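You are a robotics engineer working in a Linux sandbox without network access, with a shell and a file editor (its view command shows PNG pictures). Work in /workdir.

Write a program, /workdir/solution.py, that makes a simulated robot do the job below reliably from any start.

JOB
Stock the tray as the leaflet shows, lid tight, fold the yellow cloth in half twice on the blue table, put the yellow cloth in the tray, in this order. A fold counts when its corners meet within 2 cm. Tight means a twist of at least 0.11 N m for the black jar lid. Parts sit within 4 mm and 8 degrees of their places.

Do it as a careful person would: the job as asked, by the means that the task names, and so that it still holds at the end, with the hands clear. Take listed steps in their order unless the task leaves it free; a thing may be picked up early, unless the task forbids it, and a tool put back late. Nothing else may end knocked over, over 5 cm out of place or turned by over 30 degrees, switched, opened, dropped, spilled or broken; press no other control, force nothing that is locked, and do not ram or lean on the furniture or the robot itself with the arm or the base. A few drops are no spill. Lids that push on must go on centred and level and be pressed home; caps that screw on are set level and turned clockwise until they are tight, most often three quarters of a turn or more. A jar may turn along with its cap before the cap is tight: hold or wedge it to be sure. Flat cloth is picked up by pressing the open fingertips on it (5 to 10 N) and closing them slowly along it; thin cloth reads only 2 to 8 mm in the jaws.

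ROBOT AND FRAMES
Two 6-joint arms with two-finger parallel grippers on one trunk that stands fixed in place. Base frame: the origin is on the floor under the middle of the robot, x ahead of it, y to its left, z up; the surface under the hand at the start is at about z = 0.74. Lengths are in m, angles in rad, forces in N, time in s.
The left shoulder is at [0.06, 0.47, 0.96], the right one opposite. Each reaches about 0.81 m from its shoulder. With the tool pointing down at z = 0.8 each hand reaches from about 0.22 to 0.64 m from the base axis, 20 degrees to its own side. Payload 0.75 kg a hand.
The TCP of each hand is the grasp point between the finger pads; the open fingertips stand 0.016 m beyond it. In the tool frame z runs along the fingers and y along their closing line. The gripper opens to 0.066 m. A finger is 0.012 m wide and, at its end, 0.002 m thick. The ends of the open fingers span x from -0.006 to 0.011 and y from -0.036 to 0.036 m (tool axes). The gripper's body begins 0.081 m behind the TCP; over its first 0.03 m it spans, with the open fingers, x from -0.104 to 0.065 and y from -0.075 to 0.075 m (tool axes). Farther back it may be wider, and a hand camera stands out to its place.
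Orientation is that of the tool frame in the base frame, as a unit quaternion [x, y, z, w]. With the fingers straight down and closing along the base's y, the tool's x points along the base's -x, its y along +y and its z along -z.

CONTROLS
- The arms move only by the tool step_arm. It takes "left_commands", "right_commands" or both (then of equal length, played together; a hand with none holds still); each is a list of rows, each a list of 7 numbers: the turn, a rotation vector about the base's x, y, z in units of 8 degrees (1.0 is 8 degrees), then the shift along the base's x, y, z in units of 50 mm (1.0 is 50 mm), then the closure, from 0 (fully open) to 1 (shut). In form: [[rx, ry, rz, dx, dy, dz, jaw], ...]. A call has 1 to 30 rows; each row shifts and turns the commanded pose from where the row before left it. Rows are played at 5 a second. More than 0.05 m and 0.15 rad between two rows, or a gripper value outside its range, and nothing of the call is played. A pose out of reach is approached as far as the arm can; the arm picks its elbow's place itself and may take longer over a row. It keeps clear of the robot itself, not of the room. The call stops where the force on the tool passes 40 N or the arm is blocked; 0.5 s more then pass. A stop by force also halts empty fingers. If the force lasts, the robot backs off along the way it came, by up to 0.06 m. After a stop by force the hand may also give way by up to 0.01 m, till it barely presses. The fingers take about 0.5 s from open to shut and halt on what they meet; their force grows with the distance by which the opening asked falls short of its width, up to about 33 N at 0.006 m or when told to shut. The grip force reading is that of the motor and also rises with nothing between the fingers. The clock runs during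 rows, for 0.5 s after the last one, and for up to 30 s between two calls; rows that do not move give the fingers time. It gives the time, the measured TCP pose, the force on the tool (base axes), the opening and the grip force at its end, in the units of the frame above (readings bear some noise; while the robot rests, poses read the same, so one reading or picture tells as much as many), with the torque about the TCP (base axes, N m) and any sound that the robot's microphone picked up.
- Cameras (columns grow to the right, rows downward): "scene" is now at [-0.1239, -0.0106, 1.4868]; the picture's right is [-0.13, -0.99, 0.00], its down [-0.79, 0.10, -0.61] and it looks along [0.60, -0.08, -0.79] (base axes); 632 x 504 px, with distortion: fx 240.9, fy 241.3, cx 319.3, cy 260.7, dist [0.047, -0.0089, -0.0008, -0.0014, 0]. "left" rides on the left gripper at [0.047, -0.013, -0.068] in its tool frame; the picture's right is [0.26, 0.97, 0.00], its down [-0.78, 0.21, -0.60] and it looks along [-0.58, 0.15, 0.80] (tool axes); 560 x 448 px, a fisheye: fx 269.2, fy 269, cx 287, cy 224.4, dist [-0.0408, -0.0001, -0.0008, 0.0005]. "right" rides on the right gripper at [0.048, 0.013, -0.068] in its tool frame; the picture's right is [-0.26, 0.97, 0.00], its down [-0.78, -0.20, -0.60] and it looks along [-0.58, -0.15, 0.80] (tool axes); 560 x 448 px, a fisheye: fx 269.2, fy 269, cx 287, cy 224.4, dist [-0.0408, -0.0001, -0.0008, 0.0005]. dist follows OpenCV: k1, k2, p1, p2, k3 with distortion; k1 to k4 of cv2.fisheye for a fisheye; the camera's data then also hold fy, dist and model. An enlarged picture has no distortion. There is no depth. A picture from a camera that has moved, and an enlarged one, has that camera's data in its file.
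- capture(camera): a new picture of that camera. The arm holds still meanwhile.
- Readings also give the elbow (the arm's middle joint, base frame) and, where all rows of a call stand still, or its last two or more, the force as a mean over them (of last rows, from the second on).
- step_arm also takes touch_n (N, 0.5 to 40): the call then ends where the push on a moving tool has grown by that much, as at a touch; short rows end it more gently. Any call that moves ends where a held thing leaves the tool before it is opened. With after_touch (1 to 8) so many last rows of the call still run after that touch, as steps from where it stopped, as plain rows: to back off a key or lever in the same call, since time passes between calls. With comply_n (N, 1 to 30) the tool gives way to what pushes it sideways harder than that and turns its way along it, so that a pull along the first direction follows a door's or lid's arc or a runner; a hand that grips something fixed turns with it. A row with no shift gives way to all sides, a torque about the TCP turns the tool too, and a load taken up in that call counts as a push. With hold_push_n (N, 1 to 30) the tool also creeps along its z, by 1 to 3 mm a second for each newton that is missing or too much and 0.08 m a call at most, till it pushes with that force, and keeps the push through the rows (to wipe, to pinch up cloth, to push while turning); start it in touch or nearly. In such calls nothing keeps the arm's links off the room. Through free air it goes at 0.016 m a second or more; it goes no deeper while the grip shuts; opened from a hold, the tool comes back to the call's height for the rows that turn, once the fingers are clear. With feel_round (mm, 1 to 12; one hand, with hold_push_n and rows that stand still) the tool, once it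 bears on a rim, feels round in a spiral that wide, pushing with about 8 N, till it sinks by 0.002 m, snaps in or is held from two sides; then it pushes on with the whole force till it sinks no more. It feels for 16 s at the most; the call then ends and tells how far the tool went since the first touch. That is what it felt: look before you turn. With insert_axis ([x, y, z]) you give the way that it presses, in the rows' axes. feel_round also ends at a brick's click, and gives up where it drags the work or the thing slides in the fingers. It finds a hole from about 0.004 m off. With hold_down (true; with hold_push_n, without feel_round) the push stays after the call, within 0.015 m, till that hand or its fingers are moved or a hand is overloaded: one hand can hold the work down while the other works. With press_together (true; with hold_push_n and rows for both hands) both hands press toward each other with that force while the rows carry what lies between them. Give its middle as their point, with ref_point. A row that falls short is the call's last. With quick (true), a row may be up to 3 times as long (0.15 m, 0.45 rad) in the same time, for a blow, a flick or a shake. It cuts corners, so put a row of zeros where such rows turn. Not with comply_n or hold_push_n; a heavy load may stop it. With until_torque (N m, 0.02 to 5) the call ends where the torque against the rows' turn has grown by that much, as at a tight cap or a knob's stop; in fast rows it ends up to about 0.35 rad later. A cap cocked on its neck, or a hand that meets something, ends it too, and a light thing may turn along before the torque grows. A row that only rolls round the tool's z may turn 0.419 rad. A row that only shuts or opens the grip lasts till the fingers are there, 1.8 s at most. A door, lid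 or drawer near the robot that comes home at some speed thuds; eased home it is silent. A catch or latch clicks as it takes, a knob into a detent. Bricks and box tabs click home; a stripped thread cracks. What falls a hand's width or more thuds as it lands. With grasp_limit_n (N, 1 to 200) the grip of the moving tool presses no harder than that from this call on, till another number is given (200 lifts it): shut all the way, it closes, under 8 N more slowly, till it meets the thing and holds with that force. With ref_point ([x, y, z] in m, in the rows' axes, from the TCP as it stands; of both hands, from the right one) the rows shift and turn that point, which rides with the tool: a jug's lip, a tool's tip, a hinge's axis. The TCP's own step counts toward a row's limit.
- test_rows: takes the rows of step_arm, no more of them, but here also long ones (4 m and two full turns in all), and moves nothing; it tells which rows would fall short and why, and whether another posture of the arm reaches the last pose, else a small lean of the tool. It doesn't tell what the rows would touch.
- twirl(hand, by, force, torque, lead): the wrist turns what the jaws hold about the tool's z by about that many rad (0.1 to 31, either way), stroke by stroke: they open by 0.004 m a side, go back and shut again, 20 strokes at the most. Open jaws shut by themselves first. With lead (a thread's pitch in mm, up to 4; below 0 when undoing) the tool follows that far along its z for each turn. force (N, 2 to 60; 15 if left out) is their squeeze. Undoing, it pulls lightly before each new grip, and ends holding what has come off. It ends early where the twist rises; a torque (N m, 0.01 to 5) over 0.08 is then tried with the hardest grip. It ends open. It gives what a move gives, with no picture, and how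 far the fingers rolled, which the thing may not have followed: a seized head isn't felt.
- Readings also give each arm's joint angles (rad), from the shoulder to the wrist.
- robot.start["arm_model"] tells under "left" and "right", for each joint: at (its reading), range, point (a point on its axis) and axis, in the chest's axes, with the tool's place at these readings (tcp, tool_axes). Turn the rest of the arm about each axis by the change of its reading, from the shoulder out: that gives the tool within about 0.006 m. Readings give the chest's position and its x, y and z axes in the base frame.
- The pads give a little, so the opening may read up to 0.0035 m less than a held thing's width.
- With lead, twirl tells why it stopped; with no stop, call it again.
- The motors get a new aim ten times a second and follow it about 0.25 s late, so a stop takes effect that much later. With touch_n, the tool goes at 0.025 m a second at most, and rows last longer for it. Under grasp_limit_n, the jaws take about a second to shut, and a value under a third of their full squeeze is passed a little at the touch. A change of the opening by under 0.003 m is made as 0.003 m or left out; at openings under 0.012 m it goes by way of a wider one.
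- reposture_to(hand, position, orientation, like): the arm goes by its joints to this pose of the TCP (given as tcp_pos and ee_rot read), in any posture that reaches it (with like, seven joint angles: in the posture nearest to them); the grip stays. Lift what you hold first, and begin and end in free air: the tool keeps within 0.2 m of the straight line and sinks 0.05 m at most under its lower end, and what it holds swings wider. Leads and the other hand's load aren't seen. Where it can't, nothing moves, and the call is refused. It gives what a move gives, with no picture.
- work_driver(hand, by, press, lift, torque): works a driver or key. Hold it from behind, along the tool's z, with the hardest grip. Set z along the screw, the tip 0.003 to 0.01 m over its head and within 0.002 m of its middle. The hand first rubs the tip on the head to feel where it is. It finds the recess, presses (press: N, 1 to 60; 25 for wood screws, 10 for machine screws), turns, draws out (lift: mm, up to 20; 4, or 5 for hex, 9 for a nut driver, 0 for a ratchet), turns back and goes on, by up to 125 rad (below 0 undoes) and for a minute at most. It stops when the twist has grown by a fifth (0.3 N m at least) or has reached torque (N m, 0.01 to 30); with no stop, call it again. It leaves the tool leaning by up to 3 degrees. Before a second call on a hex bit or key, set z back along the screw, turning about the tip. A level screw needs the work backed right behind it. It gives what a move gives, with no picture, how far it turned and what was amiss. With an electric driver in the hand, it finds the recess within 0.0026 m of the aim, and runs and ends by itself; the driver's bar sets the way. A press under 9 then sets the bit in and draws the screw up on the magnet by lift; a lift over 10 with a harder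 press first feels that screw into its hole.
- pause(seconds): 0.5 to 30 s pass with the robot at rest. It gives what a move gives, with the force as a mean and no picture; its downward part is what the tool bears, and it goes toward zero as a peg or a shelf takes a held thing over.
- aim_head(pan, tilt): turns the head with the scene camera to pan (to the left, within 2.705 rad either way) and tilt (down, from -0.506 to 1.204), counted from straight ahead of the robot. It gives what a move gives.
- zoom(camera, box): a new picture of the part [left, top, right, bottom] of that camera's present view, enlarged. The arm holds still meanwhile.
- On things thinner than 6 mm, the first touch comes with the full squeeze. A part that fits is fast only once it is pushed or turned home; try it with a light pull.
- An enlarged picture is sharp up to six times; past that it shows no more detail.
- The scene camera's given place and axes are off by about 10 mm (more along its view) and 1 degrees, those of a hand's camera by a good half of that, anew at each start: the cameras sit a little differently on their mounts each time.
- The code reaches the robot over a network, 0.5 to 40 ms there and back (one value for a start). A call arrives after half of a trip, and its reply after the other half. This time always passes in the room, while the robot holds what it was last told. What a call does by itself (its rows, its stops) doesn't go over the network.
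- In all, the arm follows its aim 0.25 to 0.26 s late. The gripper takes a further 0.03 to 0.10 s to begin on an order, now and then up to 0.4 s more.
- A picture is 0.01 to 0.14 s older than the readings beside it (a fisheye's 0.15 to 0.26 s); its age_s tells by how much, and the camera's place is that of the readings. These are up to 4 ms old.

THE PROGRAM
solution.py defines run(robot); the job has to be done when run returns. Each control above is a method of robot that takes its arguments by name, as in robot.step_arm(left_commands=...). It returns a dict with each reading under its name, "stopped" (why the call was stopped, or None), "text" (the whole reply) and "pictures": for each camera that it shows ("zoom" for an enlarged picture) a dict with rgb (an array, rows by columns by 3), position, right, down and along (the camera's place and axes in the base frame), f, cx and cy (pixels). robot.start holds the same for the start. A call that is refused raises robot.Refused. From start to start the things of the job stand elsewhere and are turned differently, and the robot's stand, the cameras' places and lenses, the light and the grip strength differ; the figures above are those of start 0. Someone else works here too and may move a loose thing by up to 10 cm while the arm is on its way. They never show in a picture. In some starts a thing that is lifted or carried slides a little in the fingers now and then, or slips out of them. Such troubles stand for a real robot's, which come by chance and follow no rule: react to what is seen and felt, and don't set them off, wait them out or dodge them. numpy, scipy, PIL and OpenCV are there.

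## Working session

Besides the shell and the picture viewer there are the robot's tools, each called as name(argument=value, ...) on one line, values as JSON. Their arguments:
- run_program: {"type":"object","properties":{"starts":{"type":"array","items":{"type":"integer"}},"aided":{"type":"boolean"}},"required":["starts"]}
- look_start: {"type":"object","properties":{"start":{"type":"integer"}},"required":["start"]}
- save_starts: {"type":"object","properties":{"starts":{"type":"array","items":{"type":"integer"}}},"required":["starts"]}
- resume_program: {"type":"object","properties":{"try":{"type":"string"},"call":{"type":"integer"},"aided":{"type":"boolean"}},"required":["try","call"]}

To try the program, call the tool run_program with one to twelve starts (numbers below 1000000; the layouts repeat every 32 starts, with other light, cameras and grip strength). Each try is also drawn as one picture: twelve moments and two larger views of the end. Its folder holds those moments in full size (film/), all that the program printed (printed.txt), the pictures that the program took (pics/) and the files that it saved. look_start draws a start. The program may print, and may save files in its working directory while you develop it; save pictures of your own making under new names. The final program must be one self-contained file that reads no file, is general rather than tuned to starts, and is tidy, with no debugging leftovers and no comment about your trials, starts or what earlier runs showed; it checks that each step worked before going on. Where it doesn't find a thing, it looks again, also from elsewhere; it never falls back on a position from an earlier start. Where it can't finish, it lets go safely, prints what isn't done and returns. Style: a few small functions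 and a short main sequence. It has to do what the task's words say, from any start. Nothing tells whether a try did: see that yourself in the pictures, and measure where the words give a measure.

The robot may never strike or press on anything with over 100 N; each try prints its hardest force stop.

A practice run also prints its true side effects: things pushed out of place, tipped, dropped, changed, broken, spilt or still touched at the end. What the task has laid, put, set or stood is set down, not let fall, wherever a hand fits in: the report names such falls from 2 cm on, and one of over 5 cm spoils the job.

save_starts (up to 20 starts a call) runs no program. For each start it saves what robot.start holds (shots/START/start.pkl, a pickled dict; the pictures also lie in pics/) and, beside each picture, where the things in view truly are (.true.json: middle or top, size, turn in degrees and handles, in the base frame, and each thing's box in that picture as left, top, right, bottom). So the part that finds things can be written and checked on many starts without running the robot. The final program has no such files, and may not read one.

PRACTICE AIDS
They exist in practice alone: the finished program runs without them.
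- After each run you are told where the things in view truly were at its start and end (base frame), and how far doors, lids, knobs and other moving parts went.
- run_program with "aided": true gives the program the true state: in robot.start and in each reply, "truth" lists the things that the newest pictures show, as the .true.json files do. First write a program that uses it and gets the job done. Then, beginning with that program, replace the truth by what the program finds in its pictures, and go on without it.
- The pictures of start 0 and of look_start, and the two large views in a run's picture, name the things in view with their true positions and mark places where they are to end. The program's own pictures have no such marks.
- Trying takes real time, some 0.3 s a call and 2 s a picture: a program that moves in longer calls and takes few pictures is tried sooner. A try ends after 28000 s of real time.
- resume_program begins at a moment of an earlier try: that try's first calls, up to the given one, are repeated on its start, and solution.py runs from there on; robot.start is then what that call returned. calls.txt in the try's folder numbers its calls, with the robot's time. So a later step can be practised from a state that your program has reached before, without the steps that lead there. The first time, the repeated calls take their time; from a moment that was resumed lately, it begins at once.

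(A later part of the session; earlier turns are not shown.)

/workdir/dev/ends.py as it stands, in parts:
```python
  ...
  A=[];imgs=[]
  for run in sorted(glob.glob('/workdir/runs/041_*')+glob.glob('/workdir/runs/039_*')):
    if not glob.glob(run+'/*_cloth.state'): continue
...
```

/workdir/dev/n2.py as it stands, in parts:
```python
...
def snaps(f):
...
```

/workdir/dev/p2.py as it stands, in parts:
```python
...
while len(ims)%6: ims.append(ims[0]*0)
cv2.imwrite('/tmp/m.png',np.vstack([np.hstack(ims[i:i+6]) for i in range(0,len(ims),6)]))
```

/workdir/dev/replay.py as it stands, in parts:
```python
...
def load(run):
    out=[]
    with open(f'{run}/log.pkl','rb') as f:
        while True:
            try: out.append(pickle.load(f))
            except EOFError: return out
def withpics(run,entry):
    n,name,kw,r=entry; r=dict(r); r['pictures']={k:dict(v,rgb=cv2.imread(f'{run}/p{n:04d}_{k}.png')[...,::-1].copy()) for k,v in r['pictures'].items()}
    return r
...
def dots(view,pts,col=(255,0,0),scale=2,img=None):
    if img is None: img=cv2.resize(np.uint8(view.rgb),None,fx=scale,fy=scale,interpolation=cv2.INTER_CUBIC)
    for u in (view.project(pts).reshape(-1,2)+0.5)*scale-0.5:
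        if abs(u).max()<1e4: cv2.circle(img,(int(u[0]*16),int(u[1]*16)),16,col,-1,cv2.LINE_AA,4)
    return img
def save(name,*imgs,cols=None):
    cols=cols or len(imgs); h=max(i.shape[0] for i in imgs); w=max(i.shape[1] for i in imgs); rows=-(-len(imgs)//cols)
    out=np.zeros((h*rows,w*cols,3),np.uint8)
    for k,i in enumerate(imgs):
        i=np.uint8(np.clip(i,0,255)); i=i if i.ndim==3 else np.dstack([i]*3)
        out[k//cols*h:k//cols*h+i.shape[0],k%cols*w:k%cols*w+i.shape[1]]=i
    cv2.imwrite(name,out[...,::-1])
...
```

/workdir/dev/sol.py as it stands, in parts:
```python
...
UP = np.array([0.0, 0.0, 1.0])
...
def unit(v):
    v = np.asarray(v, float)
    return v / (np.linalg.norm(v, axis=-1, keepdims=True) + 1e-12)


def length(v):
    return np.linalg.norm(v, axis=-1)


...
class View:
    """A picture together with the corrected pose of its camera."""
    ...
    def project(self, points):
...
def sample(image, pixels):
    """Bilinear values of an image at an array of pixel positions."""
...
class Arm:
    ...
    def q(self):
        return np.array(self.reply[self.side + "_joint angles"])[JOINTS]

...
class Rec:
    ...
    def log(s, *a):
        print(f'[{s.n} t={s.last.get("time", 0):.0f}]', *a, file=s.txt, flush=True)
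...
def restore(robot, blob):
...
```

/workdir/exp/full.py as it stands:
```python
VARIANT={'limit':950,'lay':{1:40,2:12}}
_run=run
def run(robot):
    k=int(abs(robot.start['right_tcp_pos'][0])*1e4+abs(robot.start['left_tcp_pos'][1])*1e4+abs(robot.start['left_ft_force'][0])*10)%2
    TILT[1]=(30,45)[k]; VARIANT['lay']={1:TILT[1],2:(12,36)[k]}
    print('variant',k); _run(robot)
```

```bash
cd /workdir; cat dev/f41.py; python3 dev/f41.py 040 041 2>&1 | tail -40; cat dev/access.py | head -60; cat dev/replay.py | head -80
```

```text
from n2 import *
for run in sys.argv[1:]:
  for f in sorted(glob.glob(f'runs/{run}_start*/log.txt')):
    S=snaps(f); N=[s[0] for s in S]
    if 'end' not in N: continue
    last=lambda n:S[max(i for i,x in enumerate(N) if x==n)]
    P=[(i,j) for i in range(4) for j in range(i)]
    c=last('fold1')[1]; p=sorted(P,key=lambda p:np.linalg.norm(c[p[0]]-c[p[1]]))[:2]
    print(f.split('/')[1],'fold1',(worst(c,p,2),worst(c,p,3)),[(worst(last(n)[1],P,2),worst(last(n)[1],P,3)) for n in('fold2','end')],np.sort(last('fold2')[1][:,2]-740).round())
041_start128 fold1 (11, 19) [(44, 44), (44, 44)] [ 1.  1.  5. 26.]
041_start129 fold1 (15, 16) [(23, 24), (29, 29)] [ 1.  6. 11. 13.]
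041_start130 fold1 (3, 13) [(20, 23), (20, 22)] [ 1.  1.  8. 12.]
041_start132 fold1 (4, 7) [(17, 18), (21, 22)] [1. 1. 6. 9.]
041_start134 fold1 (12, 18) [(13, 18), (8, 18)] [ 1. 12. 14. 15.]
041_start135 fold1 (9, 10) [(24, 24), (32, 32)] [2. 4. 4. 8.]
041_start137 fold1 (13, 14) [(18, 22), (21, 22)] [ 4.  4.  8. 16.]
041_start141 fold1 (18, 18) [(32, 34), (36, 37)] [ 5.  6. 12. 23.]
import sys; sys.path.insert(0,'/workdir/dev')
from dummy import *
def bench_at(run,k=1):
    d=Dummy(); b=restore(d,open(sorted(glob.glob(f'/workdir/runs/{run}/*_step.state'))[k],'rb').read()); d.attach(b); return b
if __name__=='__main__':
  for run,at in (('041_start142',(0.555,0.026)),('040_start104',(0.59,-0.079)),('041_start136',(0.56,-0.2,0.746))):
    b=bench_at(run); lid=b.parts[1]; lid.pose=frame((*at,TABLE)[:3]); things=b.obstacles(lid)
    print(run,[(p.name,p.pose[:3,3].round(3)) for p in b.parts])
    for arm in b.arms:
        for lean in (20,30,36,42,48,55,62):
            out=[]
            for h in range(0,360,5):
                pose=tool(apply(lid.pose,UP*lid.grip),h,lean)@frame(-PINCH)
                if arm.strain(pose)<np.inf: out.append((round(1000*min(clearance(raised(pose,u),0.062,things) for u in (0,0.03))),h,round(arm.stretch(pose),3)))
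            print('  ',arm.side,lean,len(out),sorted(out)[::-1][:3])
import sys; sys.path.insert(0,'/workdir/dev')
import numpy as np, pickle, cv2, glob, os
import sol
from sol import *
def load(run):
    out=[]
    with open(f'{run}/log.pkl','rb') as f:
        while True:
            try: out.append(pickle.load(f))
            except EOFError: return out
def withpics(run,entry):
    n,name,kw,r=entry; r=dict(r); r['pictures']={k:dict(v,rgb=cv2.imread(f'{run}/p{n:04d}_{k}.png')[...,::-1].copy()) for k,v in r['pictures'].items()}
    return r
class Replay:
    """gives back the logged replies in order, whatever is asked"""
    class Refused(Exception): pass
    def __init__(s,run):
        s.run=run; s.log=load(run); s.start=withpics(run,s.log[0]); s.n=0
    def __getattr__(s,name):
        def call(**kw):
            while True:
                s.n+=1
                if s.log[s.n][1]==name or name=='step_arm': break
            if s.log[s.n][1]!=name: s.n-=1; return s.last
            r=withpics(s.run,s.log[s.n])
            if name=='step_arm':
                while s.log[s.n+1][1]=='step_arm' and False: s.n+=1
                s.last=r
            return r
        return call
def truths(log):
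    t={}
    for n,name,kw,r in log:
        for x in r.get('truth') or []: t[x['name']]=x
    return t
def dots(view,pts,col=(255,0,0),scale=2,img=None):
    if img is None: img=cv2.resize(np.uint8(view.rgb),None,fx=scale,fy=scale,interpolation=cv2.INTER_CUBIC)
    for u in (view.project(pts).reshape(-1,2)+0.5)*scale-0.5:
        if abs(u).max()<1e4: cv2.circle(img,(int(u[0]*16),int(u[1]*16)),16,col,-1,cv2.LINE_AA,4)
    return img
def save(name,*imgs,cols=None):
    cols=cols or len(imgs); h=max(i.shape[0] for i in imgs); w=max(i.shape[1] for i in imgs); rows=-(-len(imgs)//cols)
    out=np.zeros((h*rows,w*cols,3),np.uint8)
    for k,i in enumerate(imgs):
        i=np.uint8(np.clip(i,0,255)); i=i if i.ndim==3 else np.dstack([i]*3)
        out[k//cols*h:k//cols*h+i.shape[0],k%cols*w:k%cols*w+i.shape[1]]=i
    cv2.imwrite(name,out[...,::-1])
def hand_views(run,side,arm,upto=10**9):
    log=load(run); out=[]; last=log[0][3]
    for e in log[1:]:
        if e[0]>upto: break
        if e[1]=='step_arm': last=e[3]
        if e[1] in('capture','zoom') and e[2]['camera']==side:
            arm.reply=last; p=list(withpics(run,e)['pictures'].values())[0]
            v=View(p,arm.camera_correction(arm.q,arm.error),arm.pose,arm.width); v.q=arm.q; v.n=e[0]; out.append(v)
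    return out
def recal(run,upto=44):
    rb=Replay(run); b=Bench(rb)
    rb.n=[e[0] for e in rb.log if e[1]=='aim_head'][0]-1
    b.find_tray()
    views=[(a,v) for a in b.arms for v in hand_views(run,a.side,a,upto)[:6]]
    b.fit(views); b.views=views
    return b
```

```bash
cd /workdir; grep -h "\] seated" runs/04[01]_*/log.txt | awk '{print $4,$5,$NF}' | tr -d '[]' | sort | awk '{a[$1]=a[$1]" "$2"/"substr($3,1,4)} END{for(k in a) print k, a[k]}'; grep -h "left the\|leaves\|slip\|out of the" runs/04[01]_*/log.txt | cut -c1-220 | head
```

```text
jar  0.73/0.26 0.73/0.26 0.74/0.25 0.74/0.26 0.74/0.29 0.75/0.26 0.75/0.29 0.76/0.27 0.76/0.28 0.77/0.26 0.77/0.28 0.77/0.28 0.77/0.29 0.77/0.31 0.77/0.31 0.77/0.33 0.78/0.27 0.78/0.30 0.78/0.32 0.78/0.35 0.79/0.26 0.79/0.29 0.79/0.32 0.8/0.31
roll-on  0.6/0.07 0.62/0.07 0.62/0.11 0.64/0.03 0.64/0.07 0.66/0.10 0.67/0.09 0.7/0.10
lid  0.49/0.06 0.92/0.75 0.93/0.78 0.93/0.78 0.93/0.82 0.94/0.71 0.94/0.78 0.94/0.80 0.95/0.78 0.95/0.78 0.95/0.79 0.95/0.79 0.95/0.79 0.95/0.80 0.95/0.82 0.96/0.78 0.96/0.79 0.96/0.80 0.96/0.80 0.98/0.76 0.98/0.79 0.99/0.78
spray  0.61/0.23 0.61/0.24 0.61/0.27 0.61/0.29 0.62/0.20 0.62/0.29 0.62/0.30 0.63/0.20
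stick  0.53/0.47 0.55/0.34 0.55/0.40 0.56/0.40 0.57/0.21 0.58/0.42 0.59/0.25 0.61/0.27
[63 t=75] move right [ 0.5643 -0.2048  0.8532] [ 0.7 29.4  5.2  0.5 -0.3  4.1] [7.9 4.8 1.1] 0.0 stopped in row 5 (right hand): the held thing left the tool; the commanded pose is now the measured one
[300 t=327] press right [ 0.5522 -0.1207  0.7871] [8.  4.9 1.5] [-0.17, 0.19, 0.0] 0.0 stopped in row 1 (right hand): the held thing left the tool; the comma
[339 t=369] press right [ 0.5611 -0.11    0.7872] [10.1  9.4  4.5] [-0.24, 0.19, 0.0] 0.0 stopped in row 5 (right hand): the held thing left the tool; the comma
[413 t=458] press right [ 0.5992 -0.0892  0.793 ] [-14.6  -8.8   2.9] [0.02, -0.2, -0.03] 0.0 stopped in row 3 (right hand): the held thing left the tool; the comma
[99 t=112] move right [ 0.6201 -0.1576  0.8526] [-205.4  145.9   44.7   -0.3    0.3   38. ] [4.8 6.5 0.7] 0.0 stopped in row 4 (right hand): the held thing left the tool; the commanded pose is now the measured one
[193 t=205] press right [ 0.6155 -0.1868  0.7898] [-10.   -3.8  -0.5] [-0.01, -0.28, -0.07] 0.0 stopped in row 1 (right hand): the held thing left the tool; the comma
[212 t=222] press right [ 0.5955 -0.1714  0.7876] [-1.5 -1.   0.2] [-0.02, -0.21, 0.01] 0.0 stopped in row 8 (right hand): the held thing left the tool; the comma
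[230 t=240] press right [ 0.5992 -0.1686  0.7874] [7.3 4.6 2.4] [-0.22, 0.28, 0.03] 0.0 stopped in row 9 (right hand): the held thing left the tool; the comma
[324 t=347] press right [ 0.6021 -0.0976  0.7878] [7.3 8.5 1.8] [-0.22, 0.21, -0.01] 0.0 stopped in row 12 (right hand): the held thing left the tool; the comm
[341 t=364] press right [ 0.6071 -0.0999  0.7877] [9.5 7.8 2. ] [-0.28, 0.22, -0.01] 0.0 stopped in row 12 (right hand): the held thing left the tool; the comm
```

```bash
cd /workdir; cat dev/n2.py | head -30; echo ----; cat dev/f2.py; echo ----; cat dev/f4.py; python3 dev/f4.py 2>&1 | tail -30; ls runs | sed 's/_start.*//' | uniq -c | tail -12; cat dev/dummy.py
```

```text
import re,sys,glob,numpy as np
np.set_printoptions(suppress=True,linewidth=200)
def snaps(f):
    out=[]
    for l in open(f):
        m=re.search(r'\] snap (\w+) \((\[\[.*?\]\]), ([0-9.]+)\) \[.*?\] (.*)',l)
        if m:
            tips={s:np.array(eval(v)) for s,v in re.findall(r"\('(\w+)', array\((\[.*?\])\)",m[4])}
            out.append((m[1],np.array(eval(m[2]))*1000,{k:v*1000 for k,v in tips.items()}))
        m=re.search(r'\] aim (\d) (\[\[.*\]\]) (-?\d+)',l)
        if m: out.append(('aim'+m[1],np.array(eval(m[2]))*1000,{}))
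    return out
def worst(c,pairs,d): return round(max(np.linalg.norm((c[i]-c[j])[:d]) for i,j in pairs))
if __name__=='__main__':
  for f in sorted(glob.glob(f'runs/{sys.argv[1]}_start*/log.txt')):
    S=snaps(f); N=[s[0] for s in S]
    if 'fold2' not in N: continue
    last=lambda n,before=None:S[max(i for i,x in enumerate(N[:before]) if x==n)]
    k1=max(i for i,x in enumerate(N) if x=='fold1')
    lay=last('lay')[1]; moving1=set(np.argsort(lay[:,0])[2:]); t=last('turned')[1]; near=set(np.argsort(t[:,0])[:2])
    # layers from the bottom
    order=[({0,1,2,3}-moving1-near).pop(),(moving1-near).pop(),(moving1&near).pop(),(near-moving1).pop()]
    P=[(i,j) for i in range(4) for j in range(i)]
    print(f.split('/')[1],'order',order)
    t=t[order]; print('   turned far',(t[1]-t[0]).round(),' near',(t[2]-t[3]).round())
    aim=last('aim2')[1][0]
    for n in ('gathered','over','held','fold2'):
        _,c,tips=last(n); c=c[order]; o=np.r_[aim[:2],740]
        print(f'   {n:8s}',' '.join(str((x-o).round().astype(int)).ljust(16) for x in c),' L',(tips['left']-o).round() if tips else '', (worst(c,P,2),worst(c,P,3)) if n=='fold2' else '')
    if 'end' in N: c=last('end')[1][order]; print('   end     ',' '.join(str(np.array([(x-c[0])[1],-(x-c[0])[0],x[2]-746]).round().astype(int)).ljust(16) for x in c),(worst(c,P,2),worst(c,P,3)))
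----
from n2 import *
v=lambda x:('%4d%4d%4d'%tuple(np.round(x)))
print('            base bottom/top at lay (rel. aim corner)  base move | tipL-aim    | moving-tipL held (low, top)  | release move            | final')
for run in sys.argv[1:]:
  for f in sorted(glob.glob(f'runs/{run}_start*/log.txt')):
    S=snaps(f); N=[s[0] for s in S]
    if 'fold2' not in N: continue
    last=lambda n,b=None:S[max(i for i,x in enumerate(N[:b]) if x==n)]
    t=last('turned')[1]; k1=max(i for i,x in enumerate(N) if x=='fold1')
    lay=last('lay',k1)[1]; m=set(np.argsort(lay[:,0])[2:]); near=set(np.argsort(t[:,0])[:2]); A={0,1,2,3}
    o=[(m-near).pop(),(A-m-near).pop(),(near-m).pop(),(m&near).pop()]
    L=[l for l in open(f) if '] trailing 2' in l][-1]; g=re.search(r'trailing 2 (\S+) (\S+) (\S+) \[.*\] \[(.*)\]',L); w=float(g[1])*1000; a=np.radians(float(g[3])+180); mid=np.array([float(x) for x in g[4].split()])*1000
    R=np.array([[np.cos(a),-np.sin(a),0],[np.sin(a),np.cos(a),0],[0,0,1]]); aim=mid+R[:,1]*w/2; aim[2]=740
    T=lambda p:(p-aim)@R
    l2=T(last('lay')[1][o]); h=T(last('held')[1][o]); tip=T(last('held')[2]['left']); c=T(last('fold2')[1][o])
    ga=last('gathered'); gg=(ga[1][o]-ga[2]['left']); tt=t[o]
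    W=re.findall(r'pinch (?:left|right).*?width (\S+)',open(f).read())
    print(f.split('/')[1][:3],f.split('start')[1][:3].strip('/').ljust(3),v(l2[0]),v(l2[1]),v((c[:2]-l2[:2]).mean(0)),'|',v(tip),'| pinched',v(gg[2]),v(gg[3]),'| held',v(h[2]-tip),v(h[3]-tip),'|',v(c[2]-h[2]),v(c[3]-h[3]),'|',v(c[2]),v(c[3]),W[-3:-1])
----
from n2 import *
v=lambda x:('%4d%4d%4d'%tuple(np.round(x)))
arr=lambda s:np.array([float(x) for x in s.split()])*1000
for run in sys.argv[1:]:
  for f in sorted(glob.glob(f'runs/{run}_start*/log.txt')):
    S=snaps(f); N=[s[0] for s in S]
    if 'fold2' not in N: continue
    last=lambda n,b=None:S[max(i for i,x in enumerate(N[:b]) if x==n)]
    t=last('turned')[1]; near=np.argsort(t[:,0])[:2]; near=near[np.argsort(t[near,2])]
    T=open(f).read(); T=T[T.rindex('] strip'):]; T=T[:T.index('snap gathered')]
    sp=re.findall(r'spot left \[(.*?)\] \[(.*?)\]',T); P=re.findall(r'pinch left \[(.*?)\].*width (\S+).*tips \[(.*?)\] truth \((\[\[.*?\]\])',T)
    at=arr(P[-1][0]); tips=arr(P[-1][2]); c=np.array(eval(P[-1][3]))[near]*1000; g=last('gathered')
    h=last('held'); fin=last('fold2')[1][near]-h[2]['left']
    print(f.split('/')[1][:3],f.split('start')[1][:3].strip('/').ljust(3),len(P),'corners-spot',v(t[near[0]]-at),v(t[near[1]]-at),'shift',sp[-1][1],'tips-spot',v(tips-at),'pinched',v(c[0]-tips),v(c[1]-tips),'gathered',*[v(x-g[2]['left']) for x in g[1][near]],'final',*map(v,fin))
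     12 031
     12 032
     12 033
      1 034
      1 035
      1 036
      1 037
      1 038
     12 039
     12 040
     12 041
     12 042
"""kinematic stand-in for smoke tests of the motion code"""
import sys; sys.path.insert(0,'/workdir/dev')
from replay import *
class Dummy:
    class Refused(Exception): pass
    def __init__(s): s.log=[]
    def attach(s,b): s.b=b; s.cmd={a:a.chain(a.q)[0] for a in b.arms}; s.reply={**b.left.reply,**{k:v for k,v in b.right.reply.items() if k.startswith('right')}}; s.off={a:inv(a.chain(a.q)[0])@a.read_pose(a.reply) for a in b.arms}
    def step_arm(s,left_commands=None,right_commands=None,**kw):
        r=dict(s.reply); r['stopped']=None
        for a,rows in zip(s.b.arms,(left_commands,right_commands)):
            if rows is None: continue
            assert 0<len(rows)<=30
            q=np.array(r[a.side+'_joint angles'])[JOINTS]
            for row in rows:
                assert length(np.array(row[3:6]))<=1.001 and length(np.array(row[:3]))*8<=8.6, row
                s.cmd[a]=nudged(s.cmd[a],np.r_[np.array(row[3:6])*0.05,np.radians(8)*np.array(row[:3])])
                e=a.error; a.error=0*e; q,ok=a.joints_for(s.cmd[a],q); a.error=e
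                s.log.append((a.side,a.pose_at(q),q,ok))
            p=a.chain(q)[0]@s.off[a]; full=np.zeros(7); full[JOINTS]=q
            r[a.side+'_joint angles']=full; r[a.side+'_tcp_pos']=p[:3,3]; r[a.side+'_ee_rot']=Rotation.from_matrix(p[:3,:3]).as_quat(); r[a.side+'_grip_width']=max(OPEN*(1-rows[-1][6]),0.003)
        s.reply=r; return r
def bench_of(run,name='cloth'):
    d=Dummy(); b=restore(d,open(sorted(glob.glob(f'/workdir/runs/{run}/*_{name}.state'))[0],'rb').read()); d.attach(b); return b
def box(centre,dx,dy,layers):
    o=Outline.__new__(Outline); c=np.array([(1,1),(-1,1),(-1,-1),(1,-1),(1,1)])*[dx/2,dy/2]+centre[:2]
    p=np.concatenate([np.linspace(a,b,int(length(b-a)*1000),endpoint=False) for a,b in zip(c,c[1:])])
    o.points=np.c_[p,np.full(len(p),TABLE+THICK*layers)]; o.free=np.ones(len(p),bool); o.layers=layers; o.centre=o.points.mean(0); o.share=dx*dy/SIDE**2; return o
def summary(b,label):
    log=b.robot.log; things=b.obstacles()
    for side,a in zip(('left','right'),b.arms):
        l=[x for x in log if x[0]==side]
        if l: print(f'   {label} {side} rows {len(l)} ik {all(x[3] for x in l)} stretch {max(a.stretch(x[1]) for x in l):.3f} limits {min(min((x[2]-a.limits[:,0]).min(),(a.limits[:,1]-x[2]).min()) for x in l):.2f} q4 {min(x[2][4] for x in l):.2f} clear {min(clearance(x[1],0.03,things) for x in l):.3f} at {min(l,key=lambda x:clearance(x[1],0.03,things))[1][:3,3].round(3)}')
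    b.robot.log=[]
if __name__=='__main__':
    def fake_pinch(bench,arm,pick,most=1):
        if pick.cost==np.inf: print('   NO PICK',arm.side); return False
        bench.travel(arm,arm.within_reach(pick.pose@frame((0,0,-0.09)))); arm.move(pick.pose); arm.grip(0); arm.rise(0.008); return True
    sol.pinch=fake_pinch; sol.snap=lambda *a:None; sol.Arm.look=lambda *a:None; sol.cloth_truth=lambda *a:None
    for run in ('039_start67','039_start69','039_start87','039_start82'):
        b=bench_of(run); b.heap=b.heap[:0]; print(run,b.desk[:3,3],b.spot(0,0)); b.look=lambda *a:type('V',(),{'rgb':0})
        def see(bench,layers=1):
            if holding(b.left) and layers==2: return box(between(b)[:3,3]+(0.18,0.006,0),0.2,0.16,2)
            if holding(b.left):
                h=between(b)[:3,3]; see.last=h[:2]-(0.24,0); return box(h-(0.14,0,0),0.2,SIDE/layers,layers)
            if layers==4: return box(np.r_[0.41,b.spot(0.265,aside(b,0.02,0.13))[1:]],0.16,0.16,4)
            return box(see.last+(0.08,0),0.16,SIDE*2/layers,layers)
        sol.see_cloth=see
        flat=box(b.spot(0.22,0.22),SIDE,SIDE,1); sol.spread=lambda bench:free_edge(bench,flat)
        o=first_fold(b); summary(b,'fold1')
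        turn_strip(b,o); summary(b,'turn')
        o=second_fold(b,box(b.spot(0.185,aside(b,0.02,0.13)),SIDE,0.16,2)); print('   tilts',[[round(np.degrees(np.arcsin(x[1][0,2]))) for x in b.robot.log if x[0]==s and x[1][2,3]<0.78 and x[1][0,3]>0.44][-1:] for s in('left','right')]); summary(b,'fold2')
        stow(b,o); summary(b,'stow')
        lid=b.parts[1]; b.track_tray=lambda:None; sol.screw_down=lambda b,lid:print('   stroke',len(stroke(b,b.right,lid)),b.tray.pose[:3,3]) or True
        b.right.grip=lambda *a:0.008
        tighten(b,lid); summary(b,'lid')
```

```bash
cd /workdir; python3 dev/f2.py 031 032 033 039 040 041 2>&1 | cut -c1-230; python3 dev/f4.py 039 040 041 | cut -c1-230
```

```text
            base bottom/top at lay (rel. aim corner)  base move | tipL-aim    | moving-tipL held (low, top)  | release move            | final
Traceback (most recent call last):
  File "/workdir/dev/f2.py", line 9, in <module>
    t=last('turned')[1]; k1=max(i for i,x in enumerate(N) if x=='fold1')
      ~~~~^^^^^^^^^^
  File "/workdir/dev/f2.py", line 8, in <lambda>
    last=lambda n,b=None:S[max(i for i,x in enumerate(N[:b]) if x==n)]
                           ~~~^^^^^^^^^^^^^^^^^^^^^^^^^^^^^^^^^^^^^^^
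ValueError: max() iterable argument is empty
039 66  1 corners-spot   14  13   7    4  20  16 shift 0. 0. 0. tips-spot   43   4   4 pinched   -7  12  13   -7  22  35 gathered   -5  17   6   -3  34  24 final  -27   9  -7  -35  24   1
039 67  1 corners-spot   -5  27  -2    5  29   9 shift  0. -4.  0. tips-spot   44   4   4 pinched   -6  25   8   -3  31  16 gathered  -15  27   4  -11  35   3 final  -19  30  -3  -12  35  -1
039 76  1 corners-spot    0  21  -2    8  31   0 shift  1. -3.  0. tips-spot   30  -3   4 pinched   -9  17   2   -3  33  22 gathered  -11  14  -3   -5  37  10 final  -18  21 -10  -14  33   9
039 82  1 corners-spot   -2  27  -1    6  27   2 shift  1. -3.  0. tips-spot   44   6   6 pinched   -5  22   2   -6  21  11 gathered  -13  15  -9   -7  24   0 final  -17  17  -1  -17  19   2
039 85  1 corners-spot    4  23  -1    5  26  13 shift  0. -1.  0. tips-spot   44   1   7 pinched  -16  22  14    1  21  24 gathered  -17  26   5    3  30  11 final  -29  24 -11  -27  21   6
039 91  1 corners-spot    5  26   0    9  28   8 shift  2. -1.  0. tips-spot   45   5   4 pinched  -11  16   8  -16  20  12 gathered  -12  19   2  -16  25   4 final   -1  24   0  -15  30   1
041 128 1 corners-spot    1  30  -2    5  25  15 shift  2. -2.  0. tips-spot   46   2   6 pinched  -10  24  12   -2  17  26 gathered  -13  24   3    1  28  16 final   -6  31 -16  -12  19   9
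041 129 1 corners-spot    6  34  -2    7  32   1 shift  3. -3.  0. tips-spot   44   4   5 pinched  -11  33  -1  -15  28   3 gathered  -17  29  -8  -18  28  -5 final   -8  35 -11  -15  36  -4
041 130 1 corners-spot    2  30   0    4  34   6 shift  3. -6.  0. tips-spot   46   5   3 pinched   -8  27   4   -8  33   7 gathered   -6  28   2   -1  32   4 final  -11  29  -9  -11  33  -5
041 132 1 corners-spot    3  30  -2    7  27   4 shift  2. -3.  0. tips-spot   44   6   3 pinched   -6  29  -3   -6  26   5 gathered   -6  26  -7   -8  27  -5 final  -12  25 -10  -15  24  -7
041 134 1 corners-spot    4  18  -1   10  24  11 shift 0. 0. 0. tips-spot   44   5   4 pinched   -6  21  10    0  26  11 gathered   -6  23   2   -5  27  -2 final  -13  19   0  -13  24   1
041 135 1 corners-spot   -4  28  -3    1  20  -1 shift  3. -3.  0. tips-spot   50   5   4 pinched  -10  25  -1  -12  21   3 gathered   -9  22  -8  -10  22  -1 final  -12  24 -12  -15  25  -8
041 137 1 corners-spot   -1  18  -3   12  14   1 shift  3. -1.  0. tips-spot   44   5   3 pinched   -5  15   2   -5  10  11 gathered   -7  15  -6   -5  15   4 final   -6  16  -8  -12  10   0
041 141 1 corners-spot    4  26  -3   11  26   2 shift -1. -3.  0. tips-spot   29   3   3 pinched   -8  17   9    4  13  24 gathered  -10  16   3    4  23  13 final  -11  24 -11   -9  31   7
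```

```bash
cd /workdir; python3 dev/f4.py 042 | cut -c1-230;  python3 dev/f2.py 039 040 041 2>&1 | cut -c1-230; ls runs/041_start128/*laid* runs/039_start66/*snap* 
```

```text
042 115 1 corners-spot    1  28  -3    0  25   4 shift -2. -2.  0. tips-spot   45   7   3 pinched  -21  19   5  -15  27  20 gathered  -18  21   0   -7  32  18 final   16  25  12   31  29  -5
042 118 1 corners-spot    4  23   9    6  35  15 shift  0. -1.  0. tips-spot   42   2   2 pinched   -6  16  15    6  22  25 gathered    2  25   4   15  30  12 final   35  -2  -3   50   6 -10
042 128 1 corners-spot    3  32   5    4  16  14 shift  0. -2.  0. tips-spot   46   7   1 pinched   -8  28   1   -6  16  21 gathered   -6  27  -4   -2  23  17 final    5  28  15   30  21 -13
042 129 1 corners-spot    3  33  -3   17  29  14 shift  3. -3.  0. tips-spot   45   4   2 pinched  -13  26  -2   -9  28  28 gathered  -14  23  -5   -3  35  21 final   55   3  12   75   5  -8
042 130 1 corners-spot    2  28  -3    7  26  -1 shift  2. -3.  0. tips-spot   43   4   4 pinched  -10  28   8   -6  26   7 gathered   -8  29   1   -4  26   0 final    6  27   9    4  25   4
042 132 1 corners-spot    4  28  -3   11  24  -1 shift  2. -1.  0. tips-spot   48   8   4 pinched   -7  19  -4   -8  32   6 gathered   -8  15  -5   -7  35   0 final    0  20  15   19  35  13
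042 134 1 corners-spot    2  28  -3    4  13   0 shift  0. -3.  0. tips-spot   48   8   1 pinched  -16  20  -2   -8   8   4 gathered  -18  20   1   -9  11   1 final    6  21  20   12  13  11
042 135 1 corners-spot    0  19   0   -5  30   2 shift  3. -2.  0. tips-spot   44   4   1 pinched  -12  24  12  -14  24  12 gathered   -9  27   9  -11  27   8 final   25  28   7   23  27  13
042 136 1 corners-spot    8  21  -2   12   6   8 shift 2. 2. 0. tips-spot   45   1   2 pinched   -9  32  12    0  11  12 gathered   -6  34  12    2  14   9 final   28  28   7   26   6   3
042 142 1 corners-spot   -2  32  -3    7  32  -1 shift  3. -4.  0. tips-spot   45   5   0 pinched  -15  26   0  -17  24  22 gathered  -11  25  -7   -5  32  22 final    8  31  15   30  28   5
            base bottom/top at lay (rel. aim corner)  base move | tipL-aim    | moving-tipL held (low, top)  | release move            | final
039 66     4  -4   1    2  -2   7   10   3  -1 |   16 -33  18 | pinched   -5  17   6   -3  34  24 | held   -4  14  10    1  30  29 |  -22  -3 -17  -33  -3 -28 |  -10 -21  11  -16  -5  19 ['0.0029', '0.0038']
039 67    -2   1   2   -1  -6  16    2   7  -2 |   16 -36  18 | pinched  -15  27   4  -11  35   3 | held   -6  29   6   -2  35   3 |  -11   2  -9   -8   1  -4 |   -1  -4  15    7   0  17 ['0.0028', '0.0028']
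039 76     4  -1   1    6 -11   4   -1   2  -1 |   18 -30  20 | pinched  -11  14  -3   -5  37  10 | held   -7  16  -2    4  36  17 |  -11   5  -8  -19  -3  -8 |   -1 -10  10    3   2  29 ['0.0028', '0.0077']
039 82     0  -1   1    4 -11  17    7   4  -2 |   17 -33  19 | pinched  -13  15  -9   -7  24   0 | held  -11  20  -3   -5  23   5 |   -5  -2   2  -10  -3  -3 |    1 -15  18    1 -13  21 ['0.0023', '0.0039']
039 85     4   1   6    0  -7   9   -1   1  -4 |   19 -32  19 | pinched  -17  26   5    3  30  11 | held  -14  24   9    5  29  15 |  -14   2 -20  -30  -6  -9 |   -9  -7   8   -7 -10  25 ['0.0026', '0.0022']
039 91     6   1   1    7 -11  11    0   1   0 |   18 -35  17 | pinched  -12  19   2  -16  25   4 | held   -5  22  -3  -12  24   8 |    2   2   3   -5   5  -7 |   15 -11  17    1  -6  18 ['0.0035', '0.0081']
041 128   24   2  11    2 -27   1    0   3  -3 |    5 -26  17 | pinched  -13  24   3    1  28  16 | held   -3  28   3   -1  24  21 |   -1   3 -19   -9  -4 -12 |    1   5   1   -5  -7  26 ['0.0026', '0.0061']
041 129    5   3   1   13 -13  15    0   2  -2 |   29 -26  17 | pinched  -17  29  -8  -18  28  -5 | held   -3  30 -13  -13  25  -8 |   -3   5   2    1  12   4 |   23   9   6   16  11  13 ['0.0038', '0.0042']
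041 130   11   2   1    2 -12   2   -1   0   0 |    9 -27  17 | pinched   -6  28   2   -1  32   4 | held   -3  28  -1    1  34   3 |   -5   3  -8   -8   0  -8 |    1   3   8    2   7  12 ['0.0022', '0.0041']
041 132    9   2   2    9 -12   4    3   1  -2 |   32 -27  16 | pinched   -6  26  -7   -8  27  -5 | held   -1  26  -9   -4  25  -5 |   -7   0  -1   -8   1  -2 |   23   0   6   20  -1   9 ['0.0046', '0.0038']
041 134   13  -2   1    5 -11  18    5   3  -3 |   17 -26  14 | pinched   -6  23   2   -5  27  -2 | held   -5  23   2   -2  29   1 |   -4  -2  -2   -7  -3   0 |    7  -5  14    8   0  15 ['0.0026', '0.0032']
041 135    2   1   3   -4 -12   4    1   1   0 |   27 -26  16 | pinched   -9  22  -8  -10  22  -1 | held   -8  22 -10  -12  23  -7 |   -1   3  -2    1   4  -1 |   19  -1   4   16   1   8 ['0.0022', '0.0034']
041 137    4  -2   3    6  -8   4   -2   3   0 |   22 -26  16 | pinched   -7  15  -6   -5  15   4 | held   -3  13  -1   -3  11   9 |   -2   3  -7   -8  -1  -9 |   17 -10   8   10 -16  16 ['0.0034', '0.0047']
041 141    8  -5  11    2 -26  12    0   4  -2 |   25 -27  16 | pinched  -10  16   3    4  23  13 | held   -8  18   2    6  20  16 |   -4   6 -13  -17  10  -9 |   12  -4   5   14   3  23 ['0.0025', '0.0076']
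runs/039_start66/0469_snap.png
runs/039_start66/0488_snap.png
runs/039_start66/0508_snap.png
runs/039_start66/0545_snap.png
runs/039_start66/0551_snap.png
runs/039_start66/0571_snap.png
runs/039_start66/0592_snap.png
runs/039_start66/0625_snap.png
runs/039_start66/0627_snap.png
runs/039_start66/0632_snap.png
runs/039_start66/0650_snap.png
runs/039_start66/0681_snap.png
runs/039_start66/0686_snap.png
runs/039_start66/0688_snap.png
runs/039_start66/0693_snap.png
runs/039_start66/0709_snap.png
runs/039_start66/0715_snap.png
runs/041_start128/0637_laid.png
```

```bash
cd /workdir; cat > dev/held.py <<'E'
from replay import *
import re
def lay_views(run):
    """(view, truth corners, left tip, right tip, bench) at each two-layer lay"""
    T=open(f'{run}/log.txt').read(); log={e[0]:e for e in load(run)}; out=[]
    b=restore(None,open(sorted(glob.glob(f'{run}/*.state'))[-1],'rb').read())
    for m in re.finditer(r'\[(\d+) t=\d+\] snap lay \((\[\[.*?\]\]), .*?\] (\[\(.*)\n\[\d+ t=\d+\] trailing 2',T):
        n=int(m[1]); tips={s:np.array(eval(v)) for s,v in re.findall(r"\('(\w+)', array\((\[.*?\])\)",m[3])}
        v=View(withpics(run,log[n-1])['pictures']['zoom'],b.correction)
        out.append((v,np.array(eval(m[2])),tips,b))
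    return out
if __name__=='__main__':
    imgs=[]
    for run in sorted(glob.glob('runs/039_*')+glob.glob('runs/041_*')):
        for v,c,tips,b in lay_views(run)[-1:]:
            img=dots(v,c,(255,0,0),3); img=dots(v,tips['left'],(0,255,255),3,img); u=(v.project(tips['left']+(-0.04,-0.02,-0.04))*3).astype(int)
            img=img[max(u[1]-170,0):u[1]+170,u[0]-170:u[0]+170].copy(); cv2.putText(img,run[5:],(3,20),0,0.6,(255,255,255),2); imgs.append(img)
    save('/tmp/m.png',*imgs,cols=5)
E
python3 build.py exp/full.py && python3 dev/held.py
```

```text
(no output)
```

View /tmp/m.png

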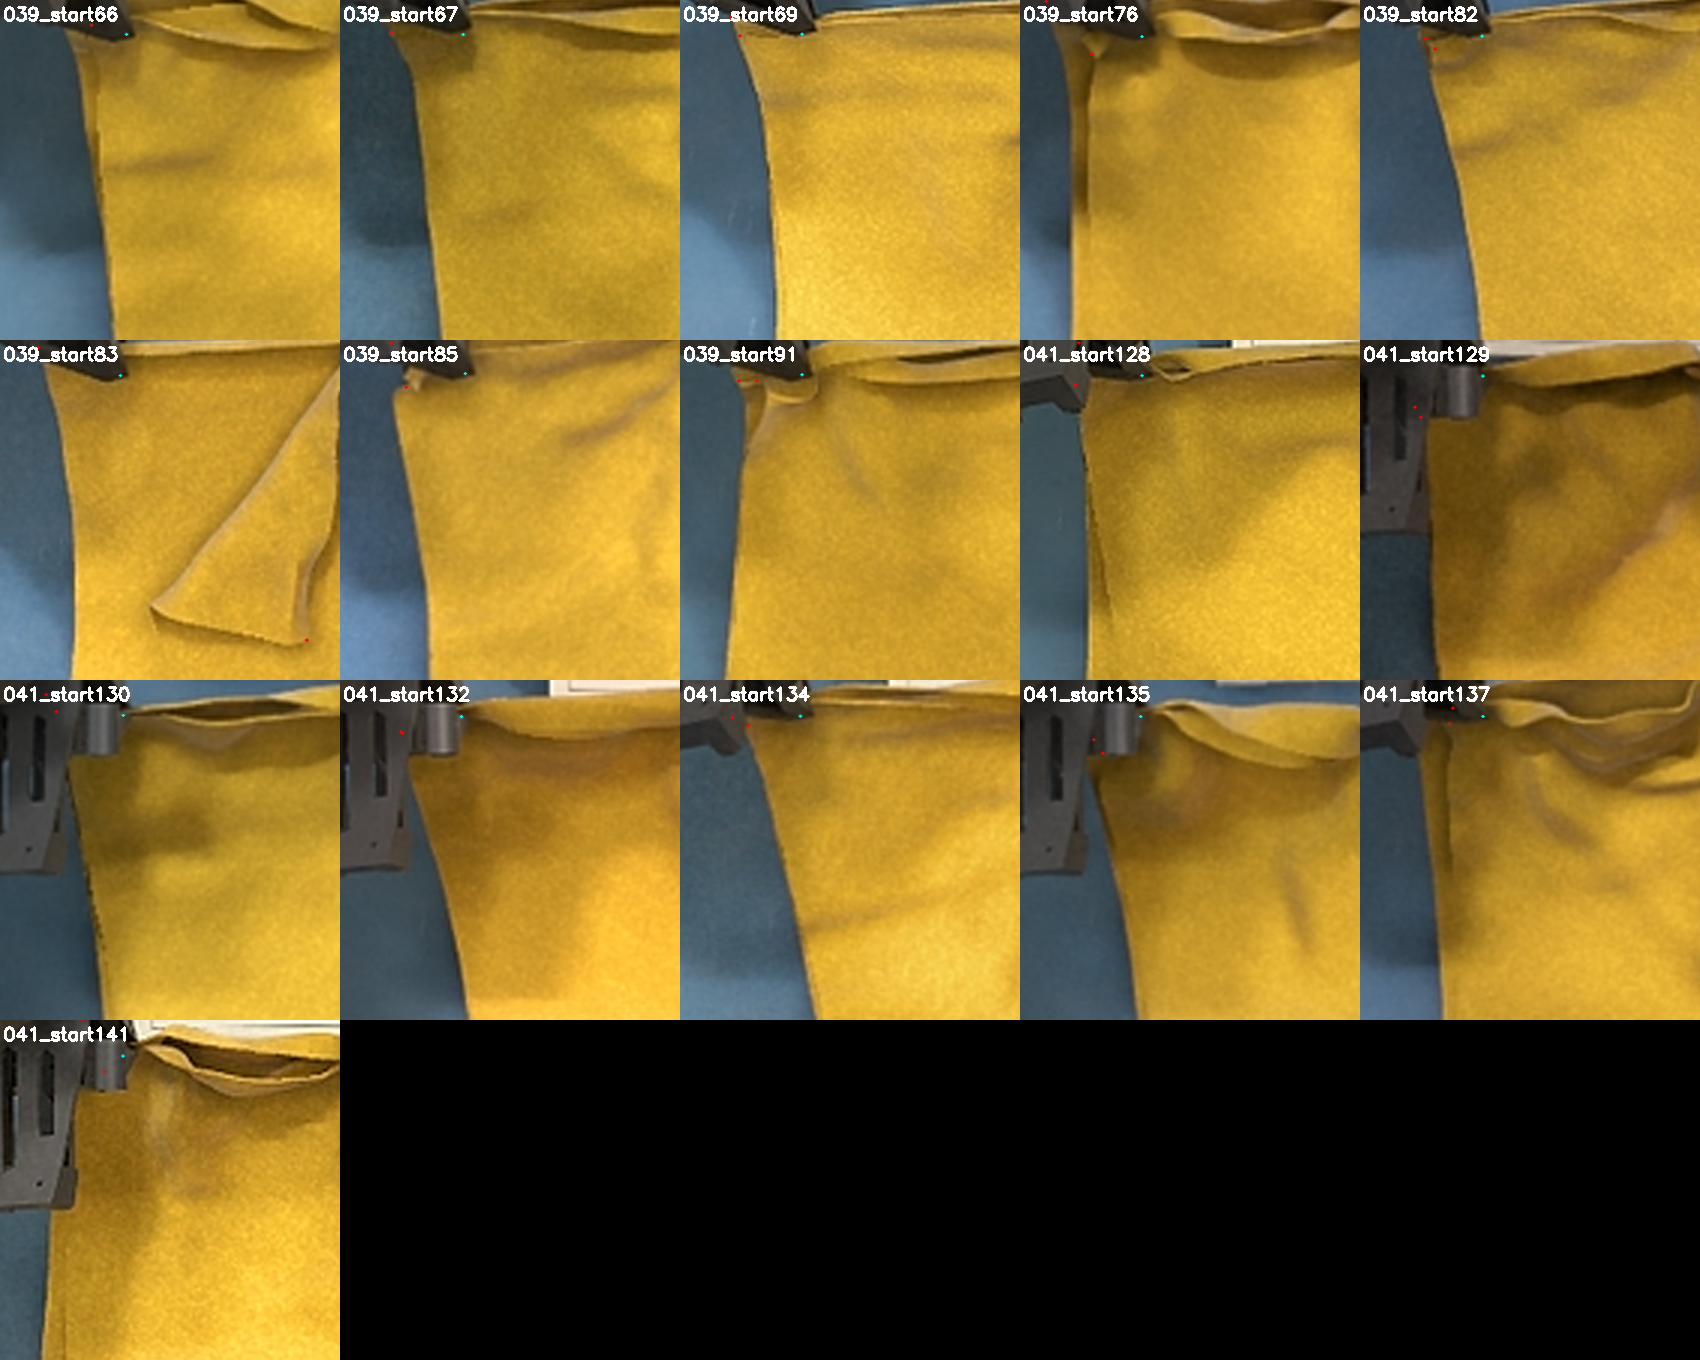

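```bash
cd /workdir; cat > dev/held2.py <<'E'
from held import *
from n2 import snaps
def overhang(v,tips,ss):
    L,R=tips['left'],tips['right']; left=unit((L-R)*[1,1,0]); back=np.cross(UP,left)
    down=unit(back*0.6-UP*0.8)
    ys=np.arange(-0.02,0.06,0.0005); pts=L+ss[:,None,None]*down+ys[:,None]*left
    rgb=sample(v.plain,v.project(pts)); yellow=(rgb[...,0]+rgb[...,1]-2*rgb[...,2])/(rgb.sum(-1)+15)>0.13
    return np.array([ys[np.flatnonzero(r).max()] if r.any() else np.nan for r in yellow])
rows=[]
for run in sorted(glob.glob('runs/039_*')+glob.glob('runs/041_*')):
    S=snaps(run+'/log.txt'); N=[s[0] for s in S]
    if 'fold2' not in N: continue
    last=lambda n:S[max(i for i,x in enumerate(N) if x==n)]
    v,c,tips,b=lay_views(run)[-1]; mv=np.argsort(c[:,0])[2:]
    h=last('held'); left=unit((h[2]['left']-h[2]['right'])*[1,1,0]); fin=(last('fold2')[1][mv]-h[2]['left'])@left
    o=overhang(v,tips,np.array([0.01,0.02,0.03,0.04,0.05,0.07,0.1]))*1000
    print(run[5:],o.round(),'at lay',((c[mv]-tips['left'])[:,1]*1000).round(),'final',fin.round()); rows.append(np.r_[o,fin.mean(),fin.max()])
R=np.array(rows); print('sd final',R[:,-2:].std(0), R[:,-2:].mean(0))
for k in range(7): print(k,[(np.nanmean(R[:,j]-R[:,k]).round(1),np.nanstd(R[:,j]-R[:,k]).round(1),np.corrcoef(R[:,j],np.nan_to_num(R[:,k]))[0,1].round(2)) for j in(-2,-1)])
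E
python3 dev/held2.py
```

```text
039_start66 [21. 20. 19. 18. 16. 12.  8.] at lay [14. 30.] final [12. 28.]
039_start67 [25. 21. 21. 20. 18. 16. 13.] at lay [29. 33.] final [32. 36.]
039_start76 [33. 32. 31. 31. 31. 31. 32.] at lay [21. 39.] final [20. 33.]
039_start82 [23. 22. 19. 17. 14. 10.  5.] at lay [19. 23.] final [19. 21.]
039_start85 [30. 30. 28. 26. 24. 21. 17.] at lay [23. 30.] final [26. 22.]
039_start91 [24. 24. 25. 26. 27. 29. 32.] at lay [25. 18.] final [28. 24.]
041_start128 [25. 26. 25. 25. 24. 24. 24.] at lay [27. 25.] final [32. 21.]
041_start129 [51. 25. 26. 26. 26. 25. 25.] at lay [26. 29.] final [38. 36.]
041_start130 [ 3. 25. 24. 22. 21. 17. 14.] at lay [28. 32.] final [31. 35.]
041_start132 [ 2. 24. 22. 19. 17. 12.  7.] at lay [25. 26.] final [27. 27.]
041_start134 [21. 19. 16. 15. 13.  9.  5.] at lay [21. 28.] final [22. 27.]
041_start135 [ 2. 24. 20. 18. 16. 13.  8.] at lay [19. 16.] final [28. 26.]
041_start137 [27. 27. 27. 26. 25. 24. 23.] at lay [12. 14.] final [11. 16.]
041_start141 [-0. 21. 49. 49. 22. 31. 33.] at lay [ 7. 16.] final [23. 30.]
sd final [5.7182 5.5194] [26.0822 28.8807]
0 [(np.float64(5.9), np.float64(14.7), np.float64(0.06)), (np.float64(8.7), np.float64(14.3), np.float64(0.12))]
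1 [(np.float64(2.2), np.float64(6.9), np.float64(-0.05)), (np.float64(5.0), np.float64(6.7), np.float64(-0.03))]
2 [(np.float64(1.2), np.float64(9.2), np.float64(0.06)), (np.float64(4.0), np.float64(8.8), np.float64(0.12))]
3 [(np.float64(2.3), np.float64(9.6), np.float64(0.07)), (np.float64(5.1), np.float64(9.1), np.float64(0.15))]
4 [(np.float64(5.3), np.float64(7.3), np.float64(0.13)), (np.float64(8.1), np.float64(6.7), np.float64(0.22))]
5 [(np.float64(6.8), np.float64(8.9), np.float64(0.12)), (np.float64(9.6), np.float64(8.3), np.float64(0.23))]
6 [(np.float64(8.7), np.float64(11.0), np.float64(0.11)), (np.float64(11.5), np.float64(10.3), np.float64(0.23))]
```

```bash
cd /workdir; cat > dev/f2pics.py <<'E'
from replay import *
import re
def snap_views(run,name):
    T=open(f'{run}/log.txt').read(); log={e[0]:e for e in load(run)}; out=[]
    b=restore(None,open(sorted(glob.glob(f'{run}/*.state'))[-1],'rb').read())
    for m in re.finditer(r'\[(\d+) t=\d+\] snap '+name+r' \((\[\[.*?\]\]), ',T):
        n=int(m[1]); out.append((View(withpics(run,log[n])['pictures']['zoom'],b.correction),np.array(eval(m[2])),b,n,log))
    return out
if __name__=='__main__':
    imgs=[]; name=sys.argv[1]
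    for run in sorted(sum([glob.glob(f'runs/{r}_*') for r in sys.argv[2:]],[])):
        for v,c,b,n,log in snap_views(run,name)[-1:]:
            img=dots(v,c,(255,0,0),2); u=(v.project(c.mean(0)+((0.02,-0.02,0) if name!='end' else (0,0,0)))*2).astype(int); u=np.maximum(u,170)
            img=img[u[1]-170:u[1]+170,u[0]-170:u[0]+170].copy(); cv2.putText(img,run[5:]+' %d'%round(1000*max(length(p[:2]-q[:2]) for p in c for q in c)),(3,20),0,0.6,(255,255,255),2); imgs.append(img)
    save('/tmp/m.png',*imgs,cols=5)
E
python3 dev/f2pics.py fold2 039 041
```

```text
(no output)
```

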